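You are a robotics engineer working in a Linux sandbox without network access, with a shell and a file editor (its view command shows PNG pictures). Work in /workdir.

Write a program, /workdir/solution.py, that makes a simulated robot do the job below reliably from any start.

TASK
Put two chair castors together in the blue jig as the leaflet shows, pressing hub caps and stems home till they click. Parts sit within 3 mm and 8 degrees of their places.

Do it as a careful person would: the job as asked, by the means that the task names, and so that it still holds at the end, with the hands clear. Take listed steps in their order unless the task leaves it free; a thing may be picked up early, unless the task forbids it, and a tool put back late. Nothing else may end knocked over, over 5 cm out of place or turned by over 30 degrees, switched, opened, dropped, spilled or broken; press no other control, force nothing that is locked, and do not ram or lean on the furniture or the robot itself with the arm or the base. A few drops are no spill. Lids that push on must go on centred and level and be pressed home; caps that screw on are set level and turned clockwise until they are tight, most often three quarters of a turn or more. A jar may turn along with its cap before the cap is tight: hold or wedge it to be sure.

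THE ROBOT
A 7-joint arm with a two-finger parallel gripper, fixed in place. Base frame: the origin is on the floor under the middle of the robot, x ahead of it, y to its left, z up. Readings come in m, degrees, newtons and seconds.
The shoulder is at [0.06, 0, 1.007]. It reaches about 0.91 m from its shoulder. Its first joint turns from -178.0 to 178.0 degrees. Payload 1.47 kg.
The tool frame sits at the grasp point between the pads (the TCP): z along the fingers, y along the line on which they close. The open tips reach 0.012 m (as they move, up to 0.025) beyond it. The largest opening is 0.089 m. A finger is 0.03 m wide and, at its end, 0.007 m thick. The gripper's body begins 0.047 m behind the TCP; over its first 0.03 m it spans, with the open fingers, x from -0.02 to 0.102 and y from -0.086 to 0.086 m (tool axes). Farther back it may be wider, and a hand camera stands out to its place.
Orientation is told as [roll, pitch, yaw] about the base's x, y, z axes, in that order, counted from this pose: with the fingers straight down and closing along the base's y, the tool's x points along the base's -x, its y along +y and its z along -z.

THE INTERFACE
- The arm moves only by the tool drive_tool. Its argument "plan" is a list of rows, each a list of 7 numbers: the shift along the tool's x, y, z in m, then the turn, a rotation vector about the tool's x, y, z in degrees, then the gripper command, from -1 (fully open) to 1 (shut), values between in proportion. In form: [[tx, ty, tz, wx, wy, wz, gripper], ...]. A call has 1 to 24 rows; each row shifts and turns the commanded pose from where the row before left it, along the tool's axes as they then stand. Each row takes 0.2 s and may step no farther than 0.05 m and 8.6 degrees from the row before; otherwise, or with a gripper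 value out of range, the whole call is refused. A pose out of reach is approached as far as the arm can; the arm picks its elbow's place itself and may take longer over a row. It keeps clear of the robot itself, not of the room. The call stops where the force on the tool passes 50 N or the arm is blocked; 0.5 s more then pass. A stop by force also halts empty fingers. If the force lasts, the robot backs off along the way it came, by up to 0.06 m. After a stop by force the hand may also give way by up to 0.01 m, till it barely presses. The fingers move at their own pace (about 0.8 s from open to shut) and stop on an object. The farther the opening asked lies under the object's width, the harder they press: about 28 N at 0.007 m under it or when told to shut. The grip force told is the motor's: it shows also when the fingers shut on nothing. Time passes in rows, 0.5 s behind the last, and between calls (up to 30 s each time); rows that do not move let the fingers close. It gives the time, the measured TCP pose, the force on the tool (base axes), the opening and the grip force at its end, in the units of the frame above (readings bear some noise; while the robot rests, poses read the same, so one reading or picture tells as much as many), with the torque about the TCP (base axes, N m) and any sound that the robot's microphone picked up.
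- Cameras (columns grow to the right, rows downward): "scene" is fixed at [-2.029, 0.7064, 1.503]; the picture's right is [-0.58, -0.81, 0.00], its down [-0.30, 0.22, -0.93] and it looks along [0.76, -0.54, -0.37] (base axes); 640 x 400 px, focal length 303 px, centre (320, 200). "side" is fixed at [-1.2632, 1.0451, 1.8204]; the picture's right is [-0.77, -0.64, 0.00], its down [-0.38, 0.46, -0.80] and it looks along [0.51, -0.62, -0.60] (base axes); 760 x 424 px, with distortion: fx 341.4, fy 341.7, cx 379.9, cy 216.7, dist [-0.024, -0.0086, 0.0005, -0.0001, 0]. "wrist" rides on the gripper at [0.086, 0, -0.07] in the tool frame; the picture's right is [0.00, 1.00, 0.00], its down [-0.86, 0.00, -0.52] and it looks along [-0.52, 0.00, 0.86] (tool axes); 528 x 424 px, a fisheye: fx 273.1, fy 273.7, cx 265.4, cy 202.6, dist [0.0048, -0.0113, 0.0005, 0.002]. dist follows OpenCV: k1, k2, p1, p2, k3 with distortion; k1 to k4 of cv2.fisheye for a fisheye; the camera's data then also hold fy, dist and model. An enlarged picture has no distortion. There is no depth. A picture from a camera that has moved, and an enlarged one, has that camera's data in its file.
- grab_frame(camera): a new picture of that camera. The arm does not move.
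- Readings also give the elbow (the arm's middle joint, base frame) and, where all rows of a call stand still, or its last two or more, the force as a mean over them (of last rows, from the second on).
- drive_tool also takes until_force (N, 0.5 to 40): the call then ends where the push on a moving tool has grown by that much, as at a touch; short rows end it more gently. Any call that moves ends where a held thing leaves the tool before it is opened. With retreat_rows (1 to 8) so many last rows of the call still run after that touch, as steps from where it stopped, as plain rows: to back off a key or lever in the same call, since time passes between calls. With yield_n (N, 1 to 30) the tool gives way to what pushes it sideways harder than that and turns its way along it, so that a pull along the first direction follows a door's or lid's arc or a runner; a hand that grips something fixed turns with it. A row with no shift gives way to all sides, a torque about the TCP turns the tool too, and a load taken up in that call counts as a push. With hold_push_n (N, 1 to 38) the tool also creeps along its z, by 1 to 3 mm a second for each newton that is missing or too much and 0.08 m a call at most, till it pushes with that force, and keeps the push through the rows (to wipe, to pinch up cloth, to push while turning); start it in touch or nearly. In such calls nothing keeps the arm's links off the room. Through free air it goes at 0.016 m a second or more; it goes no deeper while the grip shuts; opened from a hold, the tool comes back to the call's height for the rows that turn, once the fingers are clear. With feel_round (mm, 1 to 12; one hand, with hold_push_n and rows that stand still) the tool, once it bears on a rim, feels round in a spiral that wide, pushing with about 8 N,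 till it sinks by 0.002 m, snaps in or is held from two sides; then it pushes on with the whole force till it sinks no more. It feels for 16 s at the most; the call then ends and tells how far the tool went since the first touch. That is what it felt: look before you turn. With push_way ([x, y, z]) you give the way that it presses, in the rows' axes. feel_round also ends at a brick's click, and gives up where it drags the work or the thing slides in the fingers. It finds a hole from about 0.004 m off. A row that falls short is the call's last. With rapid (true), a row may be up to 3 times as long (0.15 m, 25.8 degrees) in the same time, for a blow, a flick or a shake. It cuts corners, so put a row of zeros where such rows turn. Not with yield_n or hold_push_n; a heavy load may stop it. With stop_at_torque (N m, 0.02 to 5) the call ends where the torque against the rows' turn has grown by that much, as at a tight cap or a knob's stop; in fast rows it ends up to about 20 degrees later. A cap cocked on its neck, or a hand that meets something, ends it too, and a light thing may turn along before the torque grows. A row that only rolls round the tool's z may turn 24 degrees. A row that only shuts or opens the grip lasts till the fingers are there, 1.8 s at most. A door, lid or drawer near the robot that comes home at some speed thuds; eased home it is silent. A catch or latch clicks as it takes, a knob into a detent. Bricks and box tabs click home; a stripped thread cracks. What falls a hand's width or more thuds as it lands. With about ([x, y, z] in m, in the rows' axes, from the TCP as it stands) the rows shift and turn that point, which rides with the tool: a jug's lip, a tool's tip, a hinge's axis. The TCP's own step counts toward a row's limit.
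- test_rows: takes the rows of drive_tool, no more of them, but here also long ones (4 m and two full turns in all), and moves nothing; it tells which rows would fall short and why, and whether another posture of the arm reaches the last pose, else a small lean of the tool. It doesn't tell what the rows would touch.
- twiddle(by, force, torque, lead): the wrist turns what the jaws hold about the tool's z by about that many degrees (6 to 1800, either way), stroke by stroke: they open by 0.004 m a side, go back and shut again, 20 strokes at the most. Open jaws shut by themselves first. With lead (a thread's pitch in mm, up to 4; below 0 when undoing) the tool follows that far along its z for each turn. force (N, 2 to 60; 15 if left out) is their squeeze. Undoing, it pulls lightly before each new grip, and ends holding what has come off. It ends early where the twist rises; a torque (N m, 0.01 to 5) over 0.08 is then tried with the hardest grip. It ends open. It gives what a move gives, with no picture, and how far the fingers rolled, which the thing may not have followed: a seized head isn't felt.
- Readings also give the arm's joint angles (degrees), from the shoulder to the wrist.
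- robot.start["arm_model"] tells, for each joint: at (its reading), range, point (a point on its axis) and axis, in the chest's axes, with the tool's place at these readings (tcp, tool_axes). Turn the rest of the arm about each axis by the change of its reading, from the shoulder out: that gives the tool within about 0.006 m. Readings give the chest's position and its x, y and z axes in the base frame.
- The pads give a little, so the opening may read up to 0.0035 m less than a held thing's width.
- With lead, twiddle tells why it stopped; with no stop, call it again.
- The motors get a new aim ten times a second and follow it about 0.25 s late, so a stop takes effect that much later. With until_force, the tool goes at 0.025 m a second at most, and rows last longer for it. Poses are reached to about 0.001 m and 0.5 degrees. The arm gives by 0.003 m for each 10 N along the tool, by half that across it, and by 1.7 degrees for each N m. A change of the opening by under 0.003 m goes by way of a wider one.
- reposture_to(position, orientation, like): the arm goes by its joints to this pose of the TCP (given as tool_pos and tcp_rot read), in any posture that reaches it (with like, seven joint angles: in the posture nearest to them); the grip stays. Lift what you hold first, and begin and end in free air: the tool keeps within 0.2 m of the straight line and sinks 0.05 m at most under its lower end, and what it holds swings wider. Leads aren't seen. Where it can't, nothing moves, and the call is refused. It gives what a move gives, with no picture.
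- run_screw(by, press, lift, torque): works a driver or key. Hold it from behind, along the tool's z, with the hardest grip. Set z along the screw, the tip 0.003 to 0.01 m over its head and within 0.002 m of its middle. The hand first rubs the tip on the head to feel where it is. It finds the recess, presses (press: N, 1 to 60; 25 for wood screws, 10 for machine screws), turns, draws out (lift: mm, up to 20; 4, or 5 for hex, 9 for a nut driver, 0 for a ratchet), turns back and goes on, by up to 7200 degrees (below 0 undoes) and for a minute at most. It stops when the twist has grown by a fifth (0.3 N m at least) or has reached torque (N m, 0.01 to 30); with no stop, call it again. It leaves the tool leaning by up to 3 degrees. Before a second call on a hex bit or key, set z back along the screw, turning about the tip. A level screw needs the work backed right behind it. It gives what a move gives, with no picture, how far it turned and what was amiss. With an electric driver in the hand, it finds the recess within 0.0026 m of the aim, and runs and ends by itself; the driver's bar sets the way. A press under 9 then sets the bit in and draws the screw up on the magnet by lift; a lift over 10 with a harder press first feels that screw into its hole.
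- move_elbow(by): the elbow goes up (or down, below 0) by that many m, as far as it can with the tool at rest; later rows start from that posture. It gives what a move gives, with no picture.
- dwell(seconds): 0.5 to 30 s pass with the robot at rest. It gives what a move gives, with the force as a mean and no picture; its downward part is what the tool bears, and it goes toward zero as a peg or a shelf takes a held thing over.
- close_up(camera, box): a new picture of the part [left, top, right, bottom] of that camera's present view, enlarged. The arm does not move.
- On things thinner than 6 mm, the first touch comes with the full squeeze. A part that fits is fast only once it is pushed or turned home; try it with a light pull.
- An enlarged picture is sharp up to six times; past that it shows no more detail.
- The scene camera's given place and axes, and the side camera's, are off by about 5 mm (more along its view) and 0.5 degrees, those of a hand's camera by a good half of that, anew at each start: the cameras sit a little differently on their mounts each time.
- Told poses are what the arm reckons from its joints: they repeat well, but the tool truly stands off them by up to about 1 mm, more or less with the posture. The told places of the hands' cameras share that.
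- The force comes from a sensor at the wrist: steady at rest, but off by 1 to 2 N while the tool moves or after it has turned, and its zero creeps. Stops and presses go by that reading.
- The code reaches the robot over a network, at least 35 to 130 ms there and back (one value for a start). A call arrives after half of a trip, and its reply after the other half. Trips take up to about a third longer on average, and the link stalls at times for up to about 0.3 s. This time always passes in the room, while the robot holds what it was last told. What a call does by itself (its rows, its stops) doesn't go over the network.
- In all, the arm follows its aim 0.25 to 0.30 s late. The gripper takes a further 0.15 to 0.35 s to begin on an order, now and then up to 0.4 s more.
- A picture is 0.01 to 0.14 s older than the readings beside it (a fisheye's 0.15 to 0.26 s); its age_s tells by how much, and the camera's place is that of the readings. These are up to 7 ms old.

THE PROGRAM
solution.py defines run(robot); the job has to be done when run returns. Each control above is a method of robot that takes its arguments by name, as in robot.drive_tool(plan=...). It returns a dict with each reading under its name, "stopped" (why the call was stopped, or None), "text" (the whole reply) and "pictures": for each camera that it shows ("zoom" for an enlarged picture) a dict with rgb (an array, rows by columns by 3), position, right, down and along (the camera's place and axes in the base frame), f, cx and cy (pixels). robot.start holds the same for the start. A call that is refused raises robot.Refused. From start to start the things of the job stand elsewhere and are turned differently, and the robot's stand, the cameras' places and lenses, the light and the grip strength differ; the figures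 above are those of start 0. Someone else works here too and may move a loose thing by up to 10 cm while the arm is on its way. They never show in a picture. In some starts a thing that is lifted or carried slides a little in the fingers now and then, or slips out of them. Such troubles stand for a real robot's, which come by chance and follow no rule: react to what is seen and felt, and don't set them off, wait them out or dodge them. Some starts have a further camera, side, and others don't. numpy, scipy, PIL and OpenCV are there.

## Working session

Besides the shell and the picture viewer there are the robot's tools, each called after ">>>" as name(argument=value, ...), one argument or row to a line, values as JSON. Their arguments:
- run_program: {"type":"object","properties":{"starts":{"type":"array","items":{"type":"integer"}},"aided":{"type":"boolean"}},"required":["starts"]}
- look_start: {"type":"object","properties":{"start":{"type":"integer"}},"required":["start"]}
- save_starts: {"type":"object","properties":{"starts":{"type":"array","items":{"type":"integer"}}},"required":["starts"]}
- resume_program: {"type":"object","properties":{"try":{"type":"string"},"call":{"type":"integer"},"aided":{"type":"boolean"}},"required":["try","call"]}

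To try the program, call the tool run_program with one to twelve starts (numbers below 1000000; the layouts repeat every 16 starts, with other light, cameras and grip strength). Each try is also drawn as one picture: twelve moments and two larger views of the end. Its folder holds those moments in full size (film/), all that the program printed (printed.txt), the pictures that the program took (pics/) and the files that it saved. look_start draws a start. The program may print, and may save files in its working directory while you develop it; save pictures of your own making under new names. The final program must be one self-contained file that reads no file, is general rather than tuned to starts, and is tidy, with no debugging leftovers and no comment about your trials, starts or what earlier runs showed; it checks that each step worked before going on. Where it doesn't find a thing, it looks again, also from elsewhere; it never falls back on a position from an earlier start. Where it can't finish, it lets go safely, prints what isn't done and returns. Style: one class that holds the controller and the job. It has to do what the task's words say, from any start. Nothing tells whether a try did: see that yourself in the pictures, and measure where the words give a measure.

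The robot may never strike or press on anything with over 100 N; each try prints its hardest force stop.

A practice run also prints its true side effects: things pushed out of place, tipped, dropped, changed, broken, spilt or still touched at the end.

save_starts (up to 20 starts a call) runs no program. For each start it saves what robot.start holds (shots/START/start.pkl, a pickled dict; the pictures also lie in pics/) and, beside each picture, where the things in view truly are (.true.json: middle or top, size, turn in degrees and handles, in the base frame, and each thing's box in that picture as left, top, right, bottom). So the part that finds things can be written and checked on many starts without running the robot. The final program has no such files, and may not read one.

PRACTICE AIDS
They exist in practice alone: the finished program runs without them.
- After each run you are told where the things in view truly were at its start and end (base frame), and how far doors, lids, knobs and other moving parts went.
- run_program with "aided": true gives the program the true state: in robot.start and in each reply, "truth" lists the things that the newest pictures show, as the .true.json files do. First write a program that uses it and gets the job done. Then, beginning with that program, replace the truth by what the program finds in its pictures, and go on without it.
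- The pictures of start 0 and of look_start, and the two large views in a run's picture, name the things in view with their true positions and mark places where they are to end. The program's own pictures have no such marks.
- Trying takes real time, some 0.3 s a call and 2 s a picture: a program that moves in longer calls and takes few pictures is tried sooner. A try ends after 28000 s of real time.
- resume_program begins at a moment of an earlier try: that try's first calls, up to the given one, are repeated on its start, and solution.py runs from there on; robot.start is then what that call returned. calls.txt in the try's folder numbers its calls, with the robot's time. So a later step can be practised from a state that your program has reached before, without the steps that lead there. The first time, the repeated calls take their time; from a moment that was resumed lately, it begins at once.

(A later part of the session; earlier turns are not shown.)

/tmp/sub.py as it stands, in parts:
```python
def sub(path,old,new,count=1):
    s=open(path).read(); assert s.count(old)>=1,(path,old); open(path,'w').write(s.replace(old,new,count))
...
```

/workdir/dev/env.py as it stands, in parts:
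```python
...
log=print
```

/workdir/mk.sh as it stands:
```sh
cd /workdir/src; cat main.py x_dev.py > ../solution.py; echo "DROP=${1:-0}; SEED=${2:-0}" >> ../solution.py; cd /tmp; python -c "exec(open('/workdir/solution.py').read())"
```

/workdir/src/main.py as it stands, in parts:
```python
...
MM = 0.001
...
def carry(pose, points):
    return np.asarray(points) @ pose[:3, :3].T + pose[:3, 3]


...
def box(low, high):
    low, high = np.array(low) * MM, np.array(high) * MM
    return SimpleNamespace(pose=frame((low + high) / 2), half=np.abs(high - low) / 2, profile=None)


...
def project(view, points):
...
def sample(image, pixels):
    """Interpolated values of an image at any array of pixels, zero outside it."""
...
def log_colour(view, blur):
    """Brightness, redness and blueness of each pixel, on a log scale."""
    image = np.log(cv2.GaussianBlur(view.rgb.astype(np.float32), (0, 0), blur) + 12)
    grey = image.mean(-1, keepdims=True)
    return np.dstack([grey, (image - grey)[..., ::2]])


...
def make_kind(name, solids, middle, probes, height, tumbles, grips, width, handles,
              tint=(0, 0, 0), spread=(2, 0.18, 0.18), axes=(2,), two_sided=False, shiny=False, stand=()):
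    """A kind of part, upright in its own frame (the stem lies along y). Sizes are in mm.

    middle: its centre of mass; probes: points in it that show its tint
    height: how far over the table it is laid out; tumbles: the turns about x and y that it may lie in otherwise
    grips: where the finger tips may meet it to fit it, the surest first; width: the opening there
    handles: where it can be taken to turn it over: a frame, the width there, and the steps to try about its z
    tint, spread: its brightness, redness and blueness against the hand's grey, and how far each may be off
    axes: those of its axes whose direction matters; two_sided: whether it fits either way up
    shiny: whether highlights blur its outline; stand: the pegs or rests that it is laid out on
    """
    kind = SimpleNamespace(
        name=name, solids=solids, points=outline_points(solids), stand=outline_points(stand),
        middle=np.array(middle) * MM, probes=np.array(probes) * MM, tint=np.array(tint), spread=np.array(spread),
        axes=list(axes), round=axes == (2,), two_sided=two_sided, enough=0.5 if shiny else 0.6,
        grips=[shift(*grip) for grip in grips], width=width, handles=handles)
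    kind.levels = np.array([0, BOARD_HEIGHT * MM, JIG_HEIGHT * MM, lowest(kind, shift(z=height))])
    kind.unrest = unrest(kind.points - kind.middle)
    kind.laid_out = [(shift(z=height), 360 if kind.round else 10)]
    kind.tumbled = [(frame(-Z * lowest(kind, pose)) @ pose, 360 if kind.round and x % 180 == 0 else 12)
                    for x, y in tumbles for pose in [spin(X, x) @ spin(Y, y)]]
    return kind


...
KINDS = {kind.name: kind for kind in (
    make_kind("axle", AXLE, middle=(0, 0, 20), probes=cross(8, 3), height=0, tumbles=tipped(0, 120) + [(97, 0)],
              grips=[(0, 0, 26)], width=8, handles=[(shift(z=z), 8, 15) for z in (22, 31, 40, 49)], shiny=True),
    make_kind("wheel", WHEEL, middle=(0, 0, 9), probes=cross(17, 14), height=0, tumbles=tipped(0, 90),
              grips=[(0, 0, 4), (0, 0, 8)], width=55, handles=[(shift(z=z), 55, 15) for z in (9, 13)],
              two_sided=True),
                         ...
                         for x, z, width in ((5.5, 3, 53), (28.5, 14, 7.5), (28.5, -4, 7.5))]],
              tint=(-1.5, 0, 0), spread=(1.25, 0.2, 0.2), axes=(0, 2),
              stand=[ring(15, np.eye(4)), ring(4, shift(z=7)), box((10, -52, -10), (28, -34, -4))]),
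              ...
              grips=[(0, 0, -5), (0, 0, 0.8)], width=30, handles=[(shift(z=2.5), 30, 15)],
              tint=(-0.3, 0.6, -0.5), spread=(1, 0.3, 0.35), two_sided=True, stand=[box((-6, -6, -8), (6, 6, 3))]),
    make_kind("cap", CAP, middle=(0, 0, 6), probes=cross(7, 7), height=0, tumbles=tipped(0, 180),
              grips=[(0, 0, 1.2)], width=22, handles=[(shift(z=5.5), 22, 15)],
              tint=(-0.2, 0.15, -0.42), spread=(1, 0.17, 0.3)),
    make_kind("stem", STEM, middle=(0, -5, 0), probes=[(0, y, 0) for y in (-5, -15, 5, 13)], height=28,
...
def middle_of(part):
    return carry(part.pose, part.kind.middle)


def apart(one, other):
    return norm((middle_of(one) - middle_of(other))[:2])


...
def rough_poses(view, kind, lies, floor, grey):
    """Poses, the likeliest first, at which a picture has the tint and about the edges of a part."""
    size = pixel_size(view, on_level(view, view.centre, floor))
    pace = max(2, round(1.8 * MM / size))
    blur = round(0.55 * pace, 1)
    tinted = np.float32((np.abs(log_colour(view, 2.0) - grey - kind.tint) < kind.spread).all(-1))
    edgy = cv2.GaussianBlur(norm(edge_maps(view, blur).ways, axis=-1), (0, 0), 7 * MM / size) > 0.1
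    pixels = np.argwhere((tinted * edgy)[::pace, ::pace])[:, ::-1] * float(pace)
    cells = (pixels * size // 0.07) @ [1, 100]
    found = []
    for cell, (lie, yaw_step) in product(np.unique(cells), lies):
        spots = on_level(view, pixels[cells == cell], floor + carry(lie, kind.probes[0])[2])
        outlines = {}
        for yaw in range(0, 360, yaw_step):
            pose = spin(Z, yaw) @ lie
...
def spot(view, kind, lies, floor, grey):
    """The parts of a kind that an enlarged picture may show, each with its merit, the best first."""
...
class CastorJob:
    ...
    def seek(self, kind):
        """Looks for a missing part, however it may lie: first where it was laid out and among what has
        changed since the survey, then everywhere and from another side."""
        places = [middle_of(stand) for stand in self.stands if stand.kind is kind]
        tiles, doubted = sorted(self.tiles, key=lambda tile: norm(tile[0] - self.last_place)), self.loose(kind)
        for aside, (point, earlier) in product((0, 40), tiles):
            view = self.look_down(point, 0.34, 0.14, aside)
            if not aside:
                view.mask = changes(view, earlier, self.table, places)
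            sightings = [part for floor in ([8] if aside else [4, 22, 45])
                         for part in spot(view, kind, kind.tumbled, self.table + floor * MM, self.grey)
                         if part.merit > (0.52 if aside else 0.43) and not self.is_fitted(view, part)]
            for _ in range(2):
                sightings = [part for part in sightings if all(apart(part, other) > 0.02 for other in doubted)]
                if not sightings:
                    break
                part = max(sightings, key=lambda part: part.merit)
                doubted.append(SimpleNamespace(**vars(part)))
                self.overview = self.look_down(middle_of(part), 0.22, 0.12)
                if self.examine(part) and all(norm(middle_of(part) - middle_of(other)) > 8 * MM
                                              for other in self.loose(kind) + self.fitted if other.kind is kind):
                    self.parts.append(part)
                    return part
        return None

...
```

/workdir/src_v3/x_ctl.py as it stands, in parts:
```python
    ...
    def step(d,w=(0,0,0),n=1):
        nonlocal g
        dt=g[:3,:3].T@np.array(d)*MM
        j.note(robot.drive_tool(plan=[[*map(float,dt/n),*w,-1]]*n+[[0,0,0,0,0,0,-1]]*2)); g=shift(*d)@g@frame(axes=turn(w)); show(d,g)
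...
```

```bash
cd /workdir && bash /tmp/L.sh 023_start111 023_start98 023_start103 023_start107 | cut -c1-900; grep -A12 '^cap 1' runs/023_start111/log.txt | grep -E 'cap|grip'
```

```text
== 023_start111

== 023_start98

axle 1 t=63; grip 10 tilt 0; left 1 of 4; hold [ 3 0 -5] [ 0 1 -0 ] q 0.60 gap 8.1; left 8 of 4; left 9 of 4; hold [-5 -0 7] [ -0 -11 -0 ] q 0.73 gap 8.1; left 1 of 4; proud 0 m 0.90
== 023_start103
survey a0.63 a0.82 b0.84 b0.89 c0.80 d0.82 d0.85 s0.61 s0.62 w0.67 w0.69 w0.71 w0.75 [-292.2 -229.7  301.9   60. ]

cap 1 t=546; examine cap [-233 -89 -2] 0.51>0.53 tilt 104 low 0.0; examine cap [-331 -210 -7] 0.49>0.44 tilt 90 low -2.7; examine cap [-175 -54 19] 0.44>0.26 tilt 104 low 21.9; examine cap [-189 -78 6] 0.43>0.24 tilt 80 low 12.0; examine cap [-226 14 1] 0.45>0.28 tilt 88 low 6.7; examine cap [-263 -62 27] 0.50>0.23 tilt 96 low 31.9; examine cap [-262 -19 8] 0.48>0.29 tilt 96 low 12.0; examine cap [287 35 1] 0.50>0.29 tilt 89 low 6.1; examine cap [226 76 7] 0.50>0.37 tilt 91 low 12.0; examine cap [-362 -82 1] 0.72>0.45 tilt 55 low 8.7; examine cap [-341 -233 -8 ] 0.71>0.24 tilt 94 low -3.7; examine cap [-110 -156 -6] 0.67>0.41 tilt 60 low 0.0; examine cap [-103 -150 5] 0.41>0.48 tilt 57 low 12.0; examine cap [-365 -37 7 ] 0.69>0.36 tilt 85 low 12.0; examine cap [-393 49 23] 0.68>0.39 tilt 103 low 26.7; examine cap [-183 11 -1] 0.54>0.47 tilt 85 low 3.1; examine cap [ 61 -120 -7] 0.65>0.85
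cap 2 t=930; examine cap [ 241 -161 -16 ] 0.73>0.92 tilt 0 low 0.0; seek cap found 32s; grip 8 tilt 0; proud 0 m 0.87
== 023_start107

cap 1 t=562 call 341
   confirm cap [-109.7  -90.   -16. ] q 0.96
   grip 8.2 tilt 6 open 12
   confirm cap [-109.5  -89.9  -16. ] q 0.94
cap 1 t=601 call 368
   confirm cap [  -3.4 -164.1   -4. ] q 0.96
   grip 5.4 tilt 3 open 12
   confirm cap [  -3.5 -164.1   -4. ] q 0.98
   grip 10.0 tilt 0 open 12
```

View /workdir/runs/023_start103/film.png

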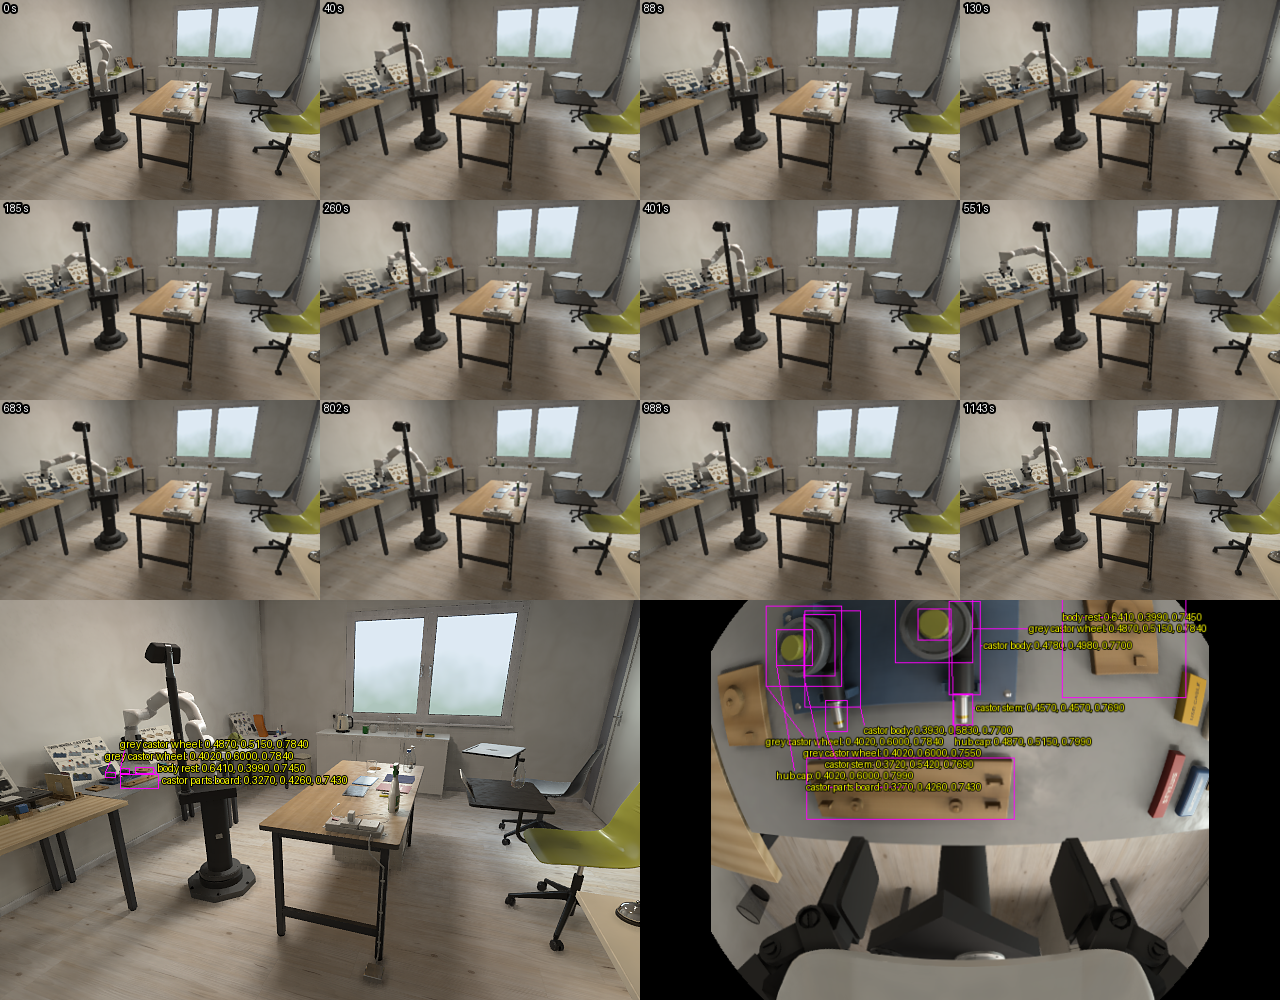

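```bash
cd /workdir && sed -n '/^cap 1/,/^stem 1/p' runs/023_start103/log.txt | tail -32 | cut -c1-130; cat /tmp/v.py; cat /tmp/10.py; cat /tmp/sub.py
```

```text
   examine cap [-341.4 -233.7   -8. ] merit 0.71>0.24 tilt 94 low -3.7
   examine cap [-110.8 -156.3   -6.5] merit 0.67>0.41 tilt 60 low 0.0
   examine cap [-103.3 -150.3    5.3] merit 0.41>0.48 tilt 57 low 12.0
   examine cap [-365.7  -37.6    7. ] merit 0.69>0.36 tilt 85 low 12.0
   examine cap [-393.9   49.6   23.7] merit 0.68>0.39 tilt 103 low 26.7
   examine cap [-183.8   11.    -1.9] merit 0.54>0.47 tilt 85 low 3.1
   examine cap [  61.  -120.8   -7.7] merit 0.65>0.85 tilt 49 low 0.0
   seek cap found 351s
   grip None
   turn -2.9 tilt 1
   confirm cap [  60.9 -120.7   -7.7] q 0.92
   take True gap 21.6
   laid down [ 240. -160.   -7.]
cap 2 t=930 call 537
   examine cap [ 241.5 -161.1  -16. ] merit 0.73>0.92 tilt 0 low 0.0
   seek cap found 32s
   grip 8.9 tilt 0 open 12
   confirm cap [ 241.2 -161.   -16. ] q 0.89
   take True gap 21.6
   hold [-0.1 -0.   0.2] [ 0.   0.4 -0. ] q 0.86 gap 21.6
   proud 0.6 [-0.3  0.5  0.6] m 0.87
cap 1 t=1005 call 582
   confirm cap [-203.3   55.4  -16. ] q 0.79
   grip 1.9 tilt 18 open 12
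   confirm cap [-203.4   55.3  -16. ] q 0.88
   take True gap 22.0
   hold [-1.4  0.1  0.9] [-0.   0.2 -0. ] q 0.74 gap 22.0
   left 0.2 of 7 [-0.3, 0.1, 1.0]
   proud 1.6 [0.7 0.3 1.6] m 0.86
   press [-0.9, -0.8, 4.8] True snap
   proud 0.6 [0.  0.4 0.6] m 0.86
stem 1 t=1062 call 621
exec(open('/workdir/dev/env.py').read())
def kept(run): return pickle.load(open(f'/workdir/runs/{run}/log.pkl','rb'))['kept']
exec(open('/tmp/v.py').read())
ims=[]
def crop(v,k,pose,r=0.06,text='',size=320,draw=True):
    p=project(v,carry(pose,k.middle)); h=int(r/pixel_size(v,pose[:3,3]))
    im=ov(v,[(k.solids,pose)] if draw else [],1.0,1.4,spacing=2.5*MM)
    H,W=im.shape[:2]; x,y=int(W-p[0]),int(H-p[1]); im=cv2.copyMakeBorder(im,500,500,500,500,0)[y+500-h:y+500+h,x+500-h:x+500+h]
    im=cv2.resize(im,(size,size),interpolation=cv2.INTER_CUBIC); cv2.putText(im,text,(5,18),0,0.6,(255,0,0),2); return im
if __name__=='__main__':
    for run,kind,sel in eval(sys.argv[1]):
        K=[k for k in kept(run) if k[0]=='examine' and k[2]==kind]; print(len(K)//2,[k[6] for k in K[::2]])
        for i in sel:
            for k in K[2*i:2*i+2]: ims.append(crop(k[1],KINDS[kind],k[3],text='%s %d'%(run[4:],k[6])))
    sheet(ims,4)
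def sub(path,old,new,count=1):
    s=open(path).read(); assert s.count(old)>=1,(path,old); open(path,'w').write(s.replace(old,new,count))
A='/workdir/src/a_lib.py'; B='/workdir/src/b_spot.py'; M='/workdir/src/b_models.py'; J='/workdir/src/d_job1.py'; C='/workdir/src/c_job0.py'; D='/workdir/src/x_dev.py'

def between(path,a,b,new):
    s=open(path).read(); i=s.index(a); j=s.index(b,i); open(path,'w').write(s[:i]+new+s[j:])
F='/workdir/src/main.py'
```

```bash
cd /workdir && python /tmp/10.py "[('023_start103','cap',[16,0])]"; cat dev/env.py
```

```text
18 [356, 365, 376, 383, 394, 405, 412, 432, 440, 451, 459, 471, 480, 491, 499, 510, 521, 555]
import sys,os; sys.path.insert(0,'/workdir/dev')
from tools import *
import tools
sheet=tools.grid
for _f in os.environ.get('SRC','main.py').split(): exec(compile(''.join(open('/workdir/src/'+_g).read() for _g in _f.split('+')),_f,'exec'))
M=SimpleNamespace(model_edges=model_edges,project=project,carry=carry)
def ov(view,items,scale=1.0,gain=1.3,text=None,screens=(),spacing=None): return overlay(M,view,items,scale,float(gain),text,screens,spacing)
log=print
```

View /tmp/a.png

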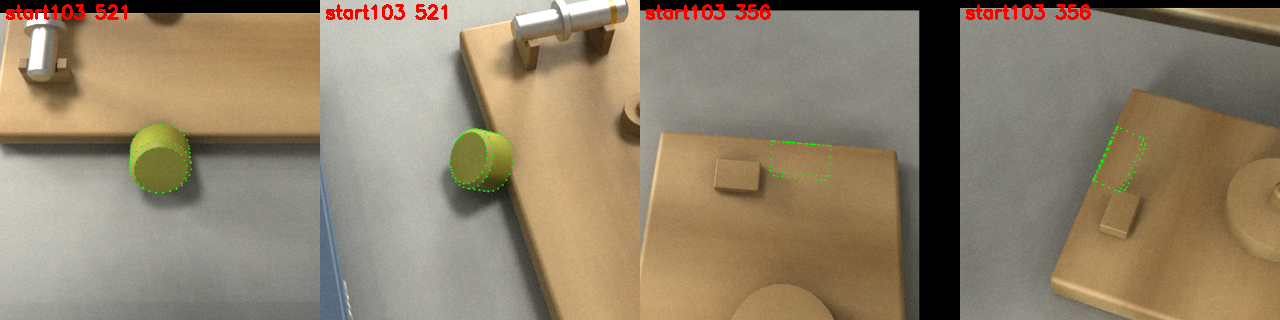

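```bash
cd /workdir && cat > /tmp/15.py <<'E'
exec(open('/tmp/v.py').read())
import glob
for f in sorted(glob.glob('runs/0[12][0-9]_start*/log.pkl')):
    if f[5:8] not in ('014','019','020','021','023','013','012'): continue
    try: d=pickle.load(open(f,'rb'))
    except Exception as e: print(f,'ERR',e); continue
    if not d.get('states'): continue
    grey=d['states'][0][3]
    caps=[];wood=[]
    for k in d['kept']:
        if k[0]=='confirm' and k[2]=='cap':
            v=k[1]; c=sample(log_colour(v,2.0),project(v,carry(k[3],KINDS['cap'].probes)))-grey; caps.append(c)
        if k[0]=='confirm' and k[2]=='stem':
            v=k[1]; c=(log_colour(v,2.0)-grey).reshape(-1,3); m=(c[:,1]>0.12)&(c[:,1]<0.45); wood.append(c[m][::20])
    if caps and wood:
        c=np.vstack(caps); w=np.vstack(wood); np.set_printoptions(precision=2,suppress=True,linewidth=200)
        g=lambda c: -(c[:,1]+c[:,2])
        print(f[5:-8].ljust(14),'cap',np.median(c,0),'green %.2f..%.2f'%tuple(np.percentile(g(c),[10,90])),'wood',np.median(w,0),'green %.2f..%.2f'%tuple(np.percentile(g(w),[5,95])))
E
python /tmp/15.py
```

```text
014_start0     cap [-0.4   0.21 -0.43] green 0.18..0.23 wood [-0.19  0.2  -0.23] green 0.01..0.04
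014_start1     cap [-0.03  0.12 -0.26] green 0.11..0.17 wood [-0.24  0.18 -0.21] green 0.01..0.04
014_start15    cap [-0.31  0.16 -0.33] green 0.15..0.20 wood [-0.37  0.19 -0.21] green 0.01..0.04
014_start5     cap [-0.36  0.2  -0.41] green 0.17..0.22 wood [-0.24  0.2  -0.23] green 0.02..0.04
014_start7     cap [-0.42  0.18 -0.38] green 0.18..0.23 wood [-0.38  0.21 -0.24] green 0.02..0.04
021_start11    cap [-0.16  0.2  -0.42] green 0.21..0.23 wood [-0.19  0.2  -0.23] green 0.01..0.04
021_start2     cap [-0.26  0.17 -0.37] green 0.18..0.21 wood [-0.35  0.2  -0.23] green 0.02..0.04
021_start7     cap [ 0.06  0.12 -0.25] green 0.10..0.21 wood [-0.33  0.19 -0.21] green 0.02..0.04
021_start9     cap [-0.21  0.18 -0.37] green 0.16..0.22 wood [-0.26  0.2  -0.24] green 0.02..0.04
023_start103   cap [-0.5   0.19 -0.38] green 0.12..0.23 wood [-0.26  0.2  -0.22] green 0.01..0.04
023_start107   cap [-0.23  0.19 -0.4 ] green 0.16..0.23 wood [-0.35  0.2  -0.23] green 0.02..0.04
023_start111   cap [-0.28  0.18 -0.38] green 0.19..0.22 wood [-0.27  0.2  -0.23] green 0.02..0.04
023_start98    cap [-0.12  0.17 -0.36] green 0.16..0.21 wood [-0.22  0.2  -0.23] green 0.02..0.04
```

```bash
cd /workdir && cp src/main.py src_v3/main_0235.py && python - <<'E'
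exec(open('/tmp/sub.py').read())
sub(F,"tint=(0, 0, 0), spread=(2, 0.18, 0.18), axes=(2,), two_sided=False, shiny=False, stand=()):",
      "tint=(0, 0, 0, 0), spread=(2, 0.18, 0.18, 1), axes=(2,), two_sided=False, shiny=False, stand=()):")
sub(F,"tint, spread: its brightness, redness and blueness against the hand's grey, and how far each may be off",
      "tint, spread: its brightness, redness, blueness and greenness against the hand's grey, and how far each may be off")
sub(F,"tint=(-1.5, 0, 0), spread=(1.25, 0.2, 0.2), axes=(0, 2),","tint=(-1.5, 0, 0, 0), spread=(1.25, 0.2, 0.2, 1), axes=(0, 2),")
sub(F,"tint=(-0.3, 0.6, -0.5), spread=(1, 0.3, 0.35), two_sided=True, stand=[box((-6, -6, -8), (6, 6, 3))]),",
      "tint=(-0.3, 0.6, -0.5, 0), spread=(1, 0.3, 0.35, 1), two_sided=True,\n              stand=[box((-6, -6, -8), (6, 6, 3))]),")
sub(F,"tint=(-0.2, 0.15, -0.42), spread=(1, 0.17, 0.3)),","tint=(-0.2, 0.15, -0.42, 0.25), spread=(1, 0.17, 0.3, 0.18)),")
sub(F,"""    tinted = np.float32((np.abs(log_colour(view, 2.0) - grey - kind.tint) < kind.spread).all(-1))
""","""    colour = log_colour(view, 2.0) - grey
    colour = np.dstack([colour, -colour[..., 1:].sum(-1)])
    tinted = np.float32((np.abs(colour - kind.tint) < kind.spread).all(-1))
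""")
sub(F,"""        tiles, doubted = sorted(""","""        seen_before = len(places) >= sum(step.kind is kind for step in self.steps)
        tiles, doubted = sorted(""")
sub(F,"""            if not aside:
                view.mask""","""            if seen_before and not aside:
                view.mask""")
E
awk 'length>120' src/main.py
cat > /tmp/16.py <<'E'
exec(open('/tmp/v.py').read())
import time
for run in sys.argv[1:]:
    d=pickle.load(open(f'runs/{run}/log.pkl','rb')); _,jig,mount,grey,_,_=d['states'][0]; table=jig[2,3]-0.016
    k=KINDS['cap']
    for tag,v,*_ in [q for q in d['kept'] if q[0]=='look']:
        v.mask=1.0; t=time.time()
        s=[p for fl in (4,22,45) for p in spot(v,k,k.tumbled,table+fl*MM,grey) if p.merit>0.43]
        s=sorted(s,key=lambda p:-p.merit); out=[]
        for p in s:
            if all(apart(p,o)>0.02 for o in out): out.append(p)
        print(run,[(np.round(carry(inv(jig),middle_of(p))/MM).astype(int).tolist(),round(float(p.merit),2)) for p in out],'%.1fs'%(time.time()-t))
E
python /tmp/16.py 023_start103 021_start7 014_start1
```

```text
023_start103 [([-195, 57, 14], 0.76), ([51, -105, 17], 0.65), ([38, -89, 42], 0.44)] 2.3s
023_start103 [([-204, 55, -3], 0.79)] 1.2s
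023_start103 [] 0.2s
023_start103 [] 0.2s
023_start103 [([62, -115, 0], 0.72)] 1.4s
023_start103 [] 0.3s
023_start103 [([368, -31, 42], 0.6), ([368, -8, 42], 0.57), ([370, 14, 0], 0.52)] 0.5s
023_start103 [([61, -115, -2], 0.67), ([67, -88, 38], 0.61)] 1.2s
021_start7 [([-195, 56, 15], 0.74), ([59, -114, 0], 0.66), ([38, -93, 40], 0.64)] 2.2s
021_start7 [([-205, 56, -3], 0.69)] 1.2s
021_start7 [] 0.2s
021_start7 [] 0.2s
021_start7 [([61, -116, 0], 0.67)] 1.4s
021_start7 [] 0.3s
021_start7 [([374, -39, 21], 0.55), ([342, -23, 0], 0.45)] 0.6s
021_start7 [([61, -114, 0], 0.68), ([65, -93, 38], 0.59)] 1.2s
014_start1 [] 0.2s
014_start1 [] 0.1s
014_start1 [] 0.2s
014_start1 [] 0.2s
014_start1 [([169, -147, -3], 0.81), ([98, -227, -6], 0.81), ([98, -206, 38], 0.52)] 2.1s
014_start1 [([179, -142, 14], 0.69)] 1.2s
014_start1 [([351, 23, 40], 0.75), ([370, 13, 0], 0.66), ([359, -52, -1], 0.58), ([368, -27, 42], 0.58), ([173, -136, -1], 0.51), ([347, -28, 40], 0.46), ([360, -7, 18], 0.44)] 2.6s
014_start1 [([166, -134, 1], 0.44)] 0.9s
```

```bash
cd /workdir && bash mk.sh "dict(body=0.7,cap=0.5,wheel=0.15,disc=0.3,axle=0.3,stem=0.3)" 1
```

```text
(no output)
```

>>> run_program(
  starts=[2,7,11,4],
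)

```text
start 2: the program ran to its end; ended at 1604 s after 559 calls; force stops 0; side effects: none; picture: runs/024_start2/film.png
truly, at the start (base frame, m): castor axle middle [0.231, 0.708, 0.759], turned 75.0 degrees; grey castor wheel middle [0.06, 0.552, 0.739], turned -45.0 degrees; grey castor wheel middle [-0.02, 0.585, 0.739], turned -148.0 degrees; castor body middle [0.107, 0.656, 0.757], turned -18.0 degrees; brake disc middle [0.121, 0.453, 0.752], turned -42.0 degrees; castor axle middle [0.244, 0.467, 0.759], turned -60.0 degrees; grey castor wheel middle [0.343, 0.224, 0.739], turned 7.0 degrees; grey castor wheel middle [0.444, 0.302, 0.739], turned -120.0 degrees; castor body middle [0.464, 0.434, 0.757], turned -43.0 degrees; brake disc middle [0.214, 0.371, 0.752], turned -42.0 degrees; hub cap middle [0.365, 0.363, 0.736], turned -46.0 degrees; castor stem middle [0.1, 0.494, 0.758], turned -42.0 degrees; hub cap middle [0.315, 0.4, 0.736], turned 167.0 degrees; castor stem middle [0.256, 0.354, 0.758], turned -42.0 degrees; castor parts board middle [0.178, 0.424, 0.743], turned -42.0 degrees; body rest middle [0.468, 0.438, 0.745], turned -43.0 degrees
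truly, at the end (base frame, m): castor axle middle [0.345, 0.515, 0.771], turned 75.0 degrees; grey castor wheel middle [0.26, 0.6, 0.784], turned -44.0 degrees; grey castor wheel middle [-0.02, 0.585, 0.739], turned -148.0 degrees; castor body middle [0.252, 0.583, 0.77], turned -44.0 degrees; brake disc middle [0.26, 0.6, 0.773], turned 1.0 degrees; castor axle middle [0.261, 0.6, 0.771], turned -74.0 degrees; grey castor wheel middle [0.345, 0.516, 0.755], turned -68.0 degrees; grey castor wheel middle [0.261, 0.6, 0.755], turned 149.0 degrees; castor body middle [0.32, 0.491, 0.759], turned -80.0 degrees; brake disc middle [0.247, 0.457, 0.732], turned -72.0 degrees; hub cap middle [0.261, 0.6, 0.799], turned -45.0 degrees; castor stem middle [0.098, 0.492, 0.758], turned -42.0 degrees; hub cap middle [0.269, 0.434, 0.736], turned -171.0 degrees; castor stem middle [0.23, 0.542, 0.769], turned -44.0 degrees; castor parts board middle [0.178, 0.424, 0.743], turned -42.0 degrees; body rest middle [0.108, 0.661, 0.745], turned -18.0 degrees
Not done: castor 2 still lacks body, disc, wheel, cap, stem, as the body could not be fitted.
[2, 1, 1, 1, 3, 13, 2, 0, 1, 0, 2, 0, 2, 0]

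start 7: the program ran to its end; ended at 1166 s after 698 calls; force stops 0; side effects: none; picture: runs/024_start7/film.png
truly, at the start (base frame, m): castor axle middle [0.28, 0.566, 0.759], turned -173.0 degrees; grey castor wheel middle [0.193, 0.582, 0.739], turned -65.0 degrees; grey castor wheel middle [0.085, 0.597, 0.739], turned 154.0 degrees; castor body middle [0.257, 0.667, 0.757], turned -50.0 degrees; brake disc middle [0.272, 0.459, 0.752], turned -45.0 degrees; castor axle middle [0.231, 0.431, 0.759], turned 68.0 degrees; grey castor wheel middle [0.472, 0.293, 0.739], turned 46.0 degrees; grey castor wheel middle [0.538, 0.21, 0.739], turned -86.0 degrees; castor body middle [0.639, 0.394, 0.757], turned -34.0 degrees; brake disc middle [0.36, 0.371, 0.752], turned -45.0 degrees; hub cap middle [0.34, 0.725, 0.736], turned -89.0 degrees; castor stem middle [0.253, 0.501, 0.758], turned -45.0 degrees; hub cap middle [0.405, 0.417, 0.742], turned 148.0 degrees; castor stem middle [0.402, 0.352, 0.758], turned -45.0 degrees
truly, at the end (base frame, m): castor axle middle [0.487, 0.515, 0.771], turned -81.0 degrees; grey castor wheel middle [0.402, 0.6, 0.784], turned 27.0 degrees; grey castor wheel middle [0.487, 0.515, 0.784], turned -23.0 degrees; castor body middle [0.478, 0.498, 0.77], turned -44.0 degrees; brake disc middle [0.487, 0.515, 0.773], turned 0.0 degrees; castor axle middle [0.402, 0.6, 0.771], turned 153.0 degrees; grey castor wheel middle [0.487, 0.515, 0.755], turned 45.0 degrees; grey castor wheel middle [0.402, 0.6, 0.755], turned -175.0 degrees; castor body middle [0.393, 0.583, 0.77], turned -44.0 degrees; hub cap middle [0.402, 0.6, 0.799], turned -70.0 degrees; castor stem middle [0.372, 0.542, 0.769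], turned -44.0 degrees; hub cap middle [0.487, 0.515, 0.799], turned 35.0 degrees; castor stem middle [0.457, 0.457, 0.769], turned -44.0 degrees; castor parts board middle [0.327, 0.426, 0.743], turned -45.0 degrees; body rest middle [0.641, 0.399, 0.745], turned -34.0 degrees; body rest middle [0.261, 0.671, 0.745], turned -50.0 degrees
Both castors are put together, with caps and stems clicked home.
[1, 2, 1, 1, 1, 2, 1, 1, 1, 1, 2, 3, 5, 1]

start 11: the program ran to its end; ended at 1336 s after 758 calls; force stops 0; side effects: none; picture: runs/024_start11/film.png
truly, at the start (base frame, m): castor axle middle [0.252, 0.701, 0.759], turned -82.0 degrees; grey castor wheel middle [0.057, 0.543, 0.739], turned -44.0 degrees; grey castor wheel middle [0.006, 0.631, 0.739], turned -39.0 degrees; castor body middle [0.149, 0.666, 0.757], turned -53.0 degrees; brake disc middle [0.112, 0.439, 0.752], turned -46.0 degrees; castor axle middle [0.303, 0.255, 0.759], turned -120.0 degrees; grey castor wheel middle [0.395, 0.348, 0.739], turned 51.0 degrees; grey castor wheel middle [0.405, 0.219, 0.739], turned 124.0 degrees; castor body middle [0.48, 0.406, 0.757], turned -47.0 degrees; brake disc middle [0.198, 0.35, 0.752], turned -46.0 degrees; hub cap middle [0.305, 0.39, 0.736], turned 88.0 degrees; castor stem middle [0.093, 0.481, 0.758], turned -46.0 degrees; castor stem middle [0.24, 0.33, 0.758], turned -46.0 degrees; phone middle [0.023, 0.803, 0.812], turned 45.0 degrees; castor parts board middle [0.167, 0.405, 0.743], turned -46.0 degrees; display tablet middle [-0.01, 0.836, 0.811], turned 45.0 degrees
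truly, at the end (base frame, m): grey castor wheel middle [0.345, 0.515, 0.784], turned -43.0 degrees; grey castor wheel middle [0.26, 0.6, 0.784], turned 52.0 degrees; castor body middle [0.252, 0.583, 0.77], turned -45.0 degrees; castor axle middle [0.261, 0.6, 0.771], turned 77.0 degrees; grey castor wheel middle [0.346, 0.515, 0.755], turned 51.0 degrees; grey castor wheel middle [0.261, 0.6, 0.755], turned 33.0 degrees; castor body middle [0.337, 0.498, 0.77], turned -45.0 degrees; hub cap middle [0.261, 0.6, 0.799], turned 89.0 degrees; castor stem middle [0.23, 0.542, 0.769], turned -45.0 degrees; hub cap middle [0.345, 0.515, 0.799], turned -119.0 degrees; castor stem middle [0.315, 0.457, 0.769], turned -45.0 degrees; castor parts board middle [0.167, 0.405, 0.743], turned -46.0 degrees; body rest middle [0.483, 0.41, 0.745], turned -47.0 degrees; leaflet middle [0.454, 0.691, 0.863], turned -46.0 degrees; body rest middle [0.153, 0.669, 0.745], turned -53.0 degrees; stylus box middle [0.453, 0.174, 0.738], turned -45.0 degrees
Both castors are put together, with caps and stems clicked home.
[3, 3, 1, 1, 2, 2, 2, 2, 1, 1, 1, 2, 2, 1]

start 4: the program ran to its end; ended at 2073 s after 981 calls; force stops 0; side effects: none; picture: runs/024_start4/film.png
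truly, at the start (base frame, m): castor axle middle [0.13, 0.32, 0.759], turned -118.0 degrees; grey castor wheel middle [0.095, 0.446, 0.739], turned -45.0 degrees; grey castor wheel middle [0.021, 0.507, 0.739], turned -43.0 degrees; castor body middle [0.136, 0.549, 0.757], turned -39.0 degrees; brake disc middle [0.166, 0.353, 0.752], turned -45.0 degrees; castor axle middle [0.035, 0.427, 0.759], turned 164.0 degrees; grey castor wheel middle [0.34, 0.177, 0.739], turned -48.0 degrees; grey castor wheel middle [0.397, 0.115, 0.739], turned 164.0 degrees; castor body middle [0.447, 0.241, 0.757], turned -40.0 degrees; brake disc middle [0.254, 0.265, 0.752], turned -45.0 degrees; hub cap middle [0.287, 0.359, 0.736], turned -128.0 degrees; castor stem middle [0.147, 0.395, 0.758], turned -45.0 degrees; hub cap middle [0.172, 0.467, 0.736], turned 136.0 degrees; castor stem middle [0.296, 0.246, 0.758], turned -45.0 degrees; body rest middle [0.139, 0.554, 0.745], turned -39.0 degrees; phone middle [0.059, 0.697, 0.812], turned 45.0 degrees
truly, at the end (base frame, m): grey castor wheel middle [0.381, 0.409, 0.784], turned -134.0 degrees; grey castor wheel middle [0.296, 0.494, 0.755], turned 46.0 degrees; castor body middle [0.372, 0.392, 0.77], turned -45.0 degrees; grey castor wheel middle [0.381, 0.409, 0.755], turned -55.0 degrees; grey castor wheel middle [0.296, 0.494, 0.784], turned -11.0 degrees; castor body middle [0.287, 0.477, 0.77], turned -45.0 degrees; hub cap middle [0.296, 0.494, 0.799], turned -141.0 degrees; castor stem middle [0.265, 0.436, 0.769], turned -45.0 degrees; hub cap middle [0.381, 0.409, 0.799], turned 160.0 degrees; castor stem middle [0.35, 0.351, 0.769], turned -45.0 degrees; castor parts board middle [0.221, 0.32, 0.743],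 turned -45.0 degrees; body rest middle [0.45, 0.245, 0.745], turned -40.0 degrees; leaflet middle [0.48, 0.565, 0.863], turned -49.0 degrees; body rest middle [0.139, 0.554, 0.745], turned -38.0 degrees; stylus box middle [0.488, 0.068, 0.738], turned -45.0 degrees; cable box middle [0.58, 0.16, 0.739], turned -45.0 degrees
Both castors are put together, with caps and stems clicked home.
[3, 1, 1, 1, 7, 2, 1, 1, 2, 1, 2, 8, 1, 1]
```

```bash
cd /workdir && bash /tmp/L.sh 024_start2 024_start7 024_start11 024_start4 | cut -c1-420
```

```text
== 024_start2

axle 1 t=65; grip 10 tilt 0; test drop 0.02 [31, 31, 53, 53, 31]
axle 2 t=91; seek axle found 14s; grip 10 tilt 0; left -0 of 4; proud 0 m 0.92
body 1 t=285; grip 7 tilt 0; test drop 0.71 [27, 27, 49, 49, 67, 67, 62]; proud None m 0.22; proud None m 0.21
body 2 t=338; examine body [-231 -44 6] 0.50>0.61 tilt 0 low 14.5; examine body [-73 11 -7] 0.47>-0.28 tilt 18 low 0.0; examine body [ 30 -29 19] 0.65>0.84 tilt 133 low 16.0; seek body found 195s; grip None; turn None
body 3 t=534; grip 7 tilt 0; left 7 of 36; proud 0 m 0.84
body 1 t=592; examine body [ 30 -29 19] -1.00>0.84 tilt 133 low 16.0; grip None; turn None
body 2 t=634; examine body [ 30 -29 19] -1.00>0.84 tilt 133 low 16.0; grip None; turn None
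body 3 t=692; examine body [ 30 -29 19] -1.00>0.84 tilt 133 low 16.0; grip None; turn None
body 4 t=750; examine body [ 30 -29 19] -1.00>0.84 tilt 133 low 16.0; grip None; turn None
body 5 t=809; examine body [ 29 -29 19] -1.00>0.84 tilt 133 low 16.0; grip None; turn None
body 6 t=867; examine body [ 30 -29 19] -1.00>0.85 tilt 133 low 16.0; grip None; turn None
body 7 t=926; examine body [ 30 -29 19] -1.00>0.84 tilt 133 low 16.0; grip None; turn None
body 8 t=983; examine body [ 30 -29 19] -1.00>0.85 tilt 133 low 16.0; grip None; turn None
body 9 t=1044; examine body [ 30 -29 19] -1.00>0.84 tilt 133 low 16.0; grip None; turn None
body 10 t=1106; examine body [ 30 -29 19] -1.00>0.84 tilt 133 low 16.0; grip None; turn None
body 11 t=1169; examine body [ 30 -29 19] -1.00>0.84 tilt 133 low 16.0; grip None; turn None
body 12 t=1232; examine body [ 30 -29 19] -1.00>0.85 tilt 133 low 16.0; grip None; turn None
body 13 t=1294
disc 1 t=1313; grip 3 tilt 0; test drop 0.35 [26, 26, 62, 62, 62]; proud None m 0.07
disc 2 t=1356; grip 3 tilt 0; left 7 of 30; proud 1 m 0.93
cap 1 t=1454; grip 9 tilt 0; test drop 0.32 [45, 45, 58, 58, 81, 81, 81]
cap 2 t=1480; grip 10 tilt 0; left 1 of 7; proud 1 m 0.93; proud 0 m 0.93
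stem 1 t=1536; grip 10 tilt 0; test drop 0.05 [39, 39, 39]
stem 2 t=1559; grip 10 tilt 0; left 0 of 18; proud -1 m 0.82
real 2286 cpu 1191
== 024_start7

axle 1 t=67; grip 9 tilt 0; hold [ 3 -0 -4] [-0 -0 0 ] q 0.65 gap 8.0; left 7 of 4; hold [-2 -0 4] [-0 0 -0 ] q 0.61 gap 8.0; left 3 of 4; left 0 of 4; proud 0 m 0.85
axle 1 t=118; grip 9 tilt 0; test drop 0.30 [33, 33, 53, 53, 31]; proud 0 m 0.85
axle 2 t=150; seek axle found 13s; grip 9 tilt 0; left 0 of 4; proud 0 m 0.86
body 1 t=344; grip 8 tilt 3; test drop 0.17 [30, 30, 51, 51, 67, 67, 62]
body 2 t=372; examine body [-225 -24 14] 0.62>0.72 tilt 20 low 12.0; seek body found 72s; grip 3 tilt 22; hold [-2 -0 -0] [ 0 -0 -2] q 0.55 gap 53.6; left 0 of 36; proud 0 m 0.72
cap 1 t=692; grip 2 tilt 18; test drop 0.87 [35, 35, 67, 67, 82, 82, 82]; proud None m 0.12
cap 2 t=731; examine cap [-117 26 -0 ] 0.73>0.78 tilt 0 low 16.0; seek cap found 17s; grip 2 tilt 6; left 0 of 7; proud 1 m 0.84; proud 0 m 0.83
cap 1 t=800; examine cap [ 60 -120 -7] 0.59>0.82 tilt 48 low 0.0; grip None; turn -2 tilt 0; laid down [ 240 -140 -6]
cap 2 t=843; examine cap [ 240 -139 -16 ] 0.75>0.89 tilt 0 low 0.0; seek cap found 20s; grip 9 tilt 0; test drop 0.53 [19, 19, 46, 46, 64, 64, 82, 82, 82]; proud None m 0.20
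cap 3 t=900; examine cap [141 -62 -16 ] 0.74>0.88 tilt 0 low 0.0; seek cap found 16s; grip 8 tilt 3; left 0 of 7; proud 1 m 0.84; proud 0 m 0.85
stem 1 t=967; grip 10 tilt 0; take False gap 22.8
stem 2 t=986; grip 7 tilt 0; take False gap 23.6
stem 3 t=1006; grip 5 tilt 0; test drop 0.10 [39, 39, 39]
stem 4 t=1028; examine stem [-105 -163 12 ] 0.68>0.77 tilt 90 low 19.9; seek stem found 25s; grip 7 tilt 9; take False gap 22.8
stem 5 t=1073; examine stem [-105 -160 12 ] 0.64>0.78 tilt 90 low 19.9; grip 5 tilt 0; left 0 of 18; proud -1 m 0.68
== 024_start11

axle 1 t=67; grip 10 tilt 0; test drop 0.20 [23, 23, 30, 30, 52, 52, 30]
axle 2 t=96; examine axle [ 162 -172 -5] 0.59>0.82 tilt 82 low 0.0; seek axle found 19s; grip None; turn -19 tilt 18; laid down [ 200 -160 7]
axle 3 t=149; seek axle found 31s; grip 10 tilt 0; left 0 of 4; proud 0 m 0.81
axle 1 t=215; grip 5 tilt 9; test drop 0.65 [31, 31, 64, 64, 31]; proud None m 0.19
axle 2 t=254; examine axle [-19 32 11] 0.66>0.73 tilt 98 low 16.0; seek axle found 18s; grip None; turn -15 tilt 34; laid down [ 180 -160 6]
axle 3 t=305; seek axle found 17s; grip 10 tilt 0; left 1 of 4; proud 0 m 0.88
body 1 t=464; grip 9 tilt 0; test drop 0.38 [32, 32, 38, 38, 68, 68, 63]; proud None m 0.19
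body 2 t=502; examine body [-172 -6 5] 0.59>0.67 tilt 17 low 0.0; seek body found 75s; grip 0 tilt 3; left -0 of 36; proud 0 m 0.74
body 1 t=622; grip 7 tilt 0; test drop 0.42 [26, 26, 62, 62, 62]; proud None m 0.19
body 2 t=662; examine body [133 29 -0] 0.64>0.70 tilt 13 low 0.0; seek body found 69s; grip -5 tilt 19 open 6; left -0 of 36; proud 0 m 0.74
disc 1 t=774; grip 3 tilt 0; test drop 0.16 [27, 27, 49, 49, 62, 62, 62]
disc 2 t=806; examine disc [ 59 -206 4] 0.77>0.88 tilt 36 low 12.0; seek disc found 16s; grip -1 tilt 6; left 4 of 30; proud 1 m 0.91
disc 1 t=870; grip 3 tilt 0; test drop 0.14 [32, 32, 40, 40, 61, 61, 61]
disc 2 t=902; examine disc [ -62 -201 4] 0.83>0.85 tilt 35 low 12.0; seek disc found 16s; grip -10 tilt 24; left 0 of 30; proud 1 m 0.90
cap 1 t=1119; grip 9 tilt 0; test drop 0.01 [43, 43, 61, 61, 81, 81, 81]
cap 2 t=1145; seek cap found 11s; grip 10 tilt 0; left 2 of 7; proud 0 m 0.88; proud 0 m 0.89
stem 1 t=1208; grip 10 tilt 0; test drop 0.09 [39, 39, 39]
stem 2 t=1234; seek stem found 22s; grip 8 tilt 0; hold [ 0 -0 -2 ] [ 0 -0 -0] q 0.72 gap 10.5; left 0 of 18; proud -1 m 0.74
== 024_start4

axle 1 t=70; grip 9 tilt 0; test drop 0.47 [32, 32, 31]
axle 2 t=103; examine axle [-112 -120 -4] 0.68>0.72 tilt 98 low 0.0; seek axle found 25s; grip None; turn -14 tilt 50; laid down [160 40 7]
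axle 3 t=175; seek axle found 16s; grip 7 tilt 3; left -0 of 4; proud 0 m 0.82
body 1 t=378; grip 8 tilt 3; test drop 0.66 [31, 31, 68, 68, 62]; proud None m 0.13; proud None m 0.14
body 2 t=427; examine body [88 7 15] 0.63>0.73 tilt 15 low 14.5; seek body found 75s; grip 2 tilt 17; take False gap 64.8
body 3 t=526; examine body [88 7 16] 0.73>0.74 tilt 15 low 16.0; grip -3 tilt 17; take False gap 64.8
body 4 t=592; examine body [88 7 16] 0.74>0.76 tilt 16 low 16.0; grip -6 tilt 14; take False gap 64.8
body 5 t=656; examine body [88 7 16] 0.76>0.75 tilt 15 low 16.0; grip -8 tilt 17; take False gap 64.8
body 6 t=723; examine body [88 7 16] 0.75>0.75 tilt 15 low 16.0; grip -12 tilt 39; ! 336 stopped in row 4: the held thing left the tool; the commanded pose is ; DROPPED [104 -2 52] gap 5.6; laid down [ 180 -160 0]
body 7 t=805; ! 351 SHORT; ! 353 SHORT; examine body [ 189 -119 -3] 0.61>0.75 tilt 8 low 0.0; seek body found 92s; grip 1 tilt 6; left 0 of 36; proud 0 m 0.73
body 1 t=945; grip 8 tilt 3; test drop 0.73 [36, 36, 37, 37, 67, 67, 61]; proud None m 0.10
body 2 t=990; examine body [-63 -21 34] 0.45>0.71 tilt 23 low 37.0; seek body found 108s; grip 5 tilt 25; left 6 of 36; proud 0 m 0.75
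wheel 1 t=1249; grip 8 tilt 0; test drop 0.00 [24, 24, 42, 42, 66, 66, 82, 82, 82]
wheel 2 t=1276; examine wheel [ 270 -179 -16 ] 0.62>0.84 tilt 0 low 0.0; seek wheel found 25s; grip 8 tilt 0; left 5 of 25; proud -0 m 0.83
cap 1 t=1399; grip 9 tilt 3; test drop 0.53 [39, 39, 64, 64, 81, 81, 81]; proud None m 0.11; proud None m 0.18
cap 2 t=1445; seek cap found 13s; grip 5 tilt 3; left 3 of 7; left 4 of 7; left 2 of 7; left 2 of 7; proud 1 m 0.87; proud 0 m 0.89
cap 1 t=1518; grip 8 tilt 0; test drop 0.58 [37, 37, 56, 56, 81, 81, 81]; proud None m 0.19
cap 2 t=1562; examine cap [-109 -108 -5 ] 0.78>0.90 tilt 90 low 0.0; seek cap found 18s; grip None; turn -49 tilt 15; laid down [-220 -160 -0]
cap 3 t=1619; examine cap [-241 -183 -3] 0.75>0.86 tilt 179 low 0.0; seek cap found 18s; grip None; turn -64 tilt 28; laid down [ 200 -160 6]
cap 4 t=1676; examine cap [ 221 -165 -3] 0.68>0.87 tilt 180 low 0.0; seek cap found 24s; grip None; turn -60 tilt 36; laid down [ 200 -160 7]
cap 5 t=1742; examine cap [ 194 -159 -5 ] 0.68>0.86 tilt 89 low 0.0; seek cap found 23s; grip None; turn -2 tilt 41; laid down [ 200 -160 10]
cap 6 t=1806; examine cap [ 228 -183 -3] 0.78>0.87 tilt 180 low 0.0; seek cap found 21s; grip None; turn -63 tilt 28; laid down [ 200 -160 7]
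cap 7 t=1861; examine cap [ 192 -153 -5 ] 0.63>0.86 tilt 88 low 0.0; seek cap found 22s; grip None; turn -2 tilt 40; laid down [ 200 -160 10]
cap 8 t=1923; seek cap found 14s; grip 9 tilt 0; left 0 of 7; proud 1 m 0.89; proud 0 m 0.90
```

```bash
cd /workdir && sed -n '/^stem 1 t=967/,/^stem 3/p' runs/024_start7/log.txt | cut -c1-120; n=$(grep '^stem 1 t=967' runs/024_start7/log.txt | awk '{print $5}'); awk -v n=$n '$1>n+5 && $1<n+26' runs/024_start7/spy.txt | sed 's/J \[.*\]//' | cut -c1-200; python /tmp/10.py "[('024_start2','body',[2]),('024_start4','body',[0]),('024_start7','stem',[0])]"
```

```text
stem 1 t=967 call 575
   confirm stem [-105.6 -159.6   12. ] q 0.67
   grip 10.0 tilt 0 open 12
   confirm stem [-105.5 -159.8   12. ] q 0.68
   take False gap 22.8
stem 2 t=986 call 588
   confirm stem [-105.5 -159.8   12. ] q 0.69
   grip 7.0 tilt 0 open 12
   confirm stem [-105.7 -159.8   12. ] q 0.67
   take False gap 23.6
stem 3 t=1006 call 602
581 drive_tool 6 {} t 975.7 [0.2312, 0.4783, 0.8431] [-0.1, -0.2, -135.1] F [0.3, 0.1, 0.0] gap 0.08    
583 drive_tool 1 {} t 977.7 [0.2313, 0.4784, 0.8433] [-0.1, -0.2, -135.1] F [0.2, -0.1, 0.2] gap 0.0232    
584 drive_tool 4 {} t 979.1 [0.2303, 0.4774, 0.8138] [-0.1, -0.3, -135.1] F [-0.2, 0.3, 0.3] gap 0.0232    
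585 drive_tool 10 {'until_force': 5} t 981.7 [0.2315, 0.4785, 0.7742] [0.1, 0.2, -135.1] F [-0.2, -0.2, 0.0] gap 0.0232    
586 drive_tool 1 {} t 982.9 [0.2314, 0.4785, 0.7742] [-0.1, 0.3, -135.1] F [-0.2, -0.3, 0.0] gap 0.018    
587 drive_tool 1 {} t 984.1 [0.2314, 0.4785, 0.7742] [-0.1, 0.3, -135.1] F [-0.1, -0.2, 0.1] gap 0.0228    
588 drive_tool 6 {} t 986.0 [0.2311, 0.4775, 0.8431] [-0.1, 0.3, -135.1] F [0.0, 0.2, 0.1] gap 0.0228    
589 drive_tool 4 {} t 988.0 [0.2308, 0.4775, 0.9021] [-0.2, 0.6, -135.1] F [-0.1, 0.1, -0.2] gap 0.0884    
590 drive_tool 1 {} t 989.0 [0.2281, 0.4758, 0.9021] [0.1, -0.1, -134.6] F [-0.4, 0.2, 0.3] gap 0.0884    
591 drive_tool 4 {} t 990.4 [0.2281, 0.476, 0.9021] [0.1, -0.1, -134.6] F [0.0, 0.0, 0.0] gap 0.0884    
594 drive_tool 1 {} t 993.3 [0.2356, 0.4829, 0.9023] [0.1, -0.1, -135.0] F [-0.1, -0.1, -0.2] gap 0.0804    
595 drive_tool 6 {} t 995.1 [0.2358, 0.4829, 0.8431] [0.1, -0.1, -135.1] F [-0.1, 0.0, 0.1] gap 0.0804    
597 drive_tool 1 {} t 997.1 [0.2358, 0.4829, 0.8432] [0.1, -0.1, -135.1] F [-0.1, 0.0, -0.1] gap 0.0236    
598 drive_tool 4 {} t 998.5 [0.2356, 0.4824, 0.8181] [0.1, -0.1, -135.1] F [-0.1, -0.1, -0.1] gap 0.0232    
599 drive_tool 10 {'until_force': 5} t 1001.1 [0.2357, 0.4828, 0.7778] [0.1, -0.1, -135.1] F [-0.2, 0.1, 0.2] gap 0.0232    
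600 drive_tool 1 {} t 1002.5 [0.2356, 0.4828, 0.7778] [0.1, -0.1, -135.0] F [-0.4, 0.1, 0.5] gap 0.018    
15 [231, 238, 249, 283, 291, 299, 307, 315, 323, 331, 339, 347, 355, 363, 371]
7 [264, 280, 296, 312, 328, 364, 430]
2 [629, 646]
```

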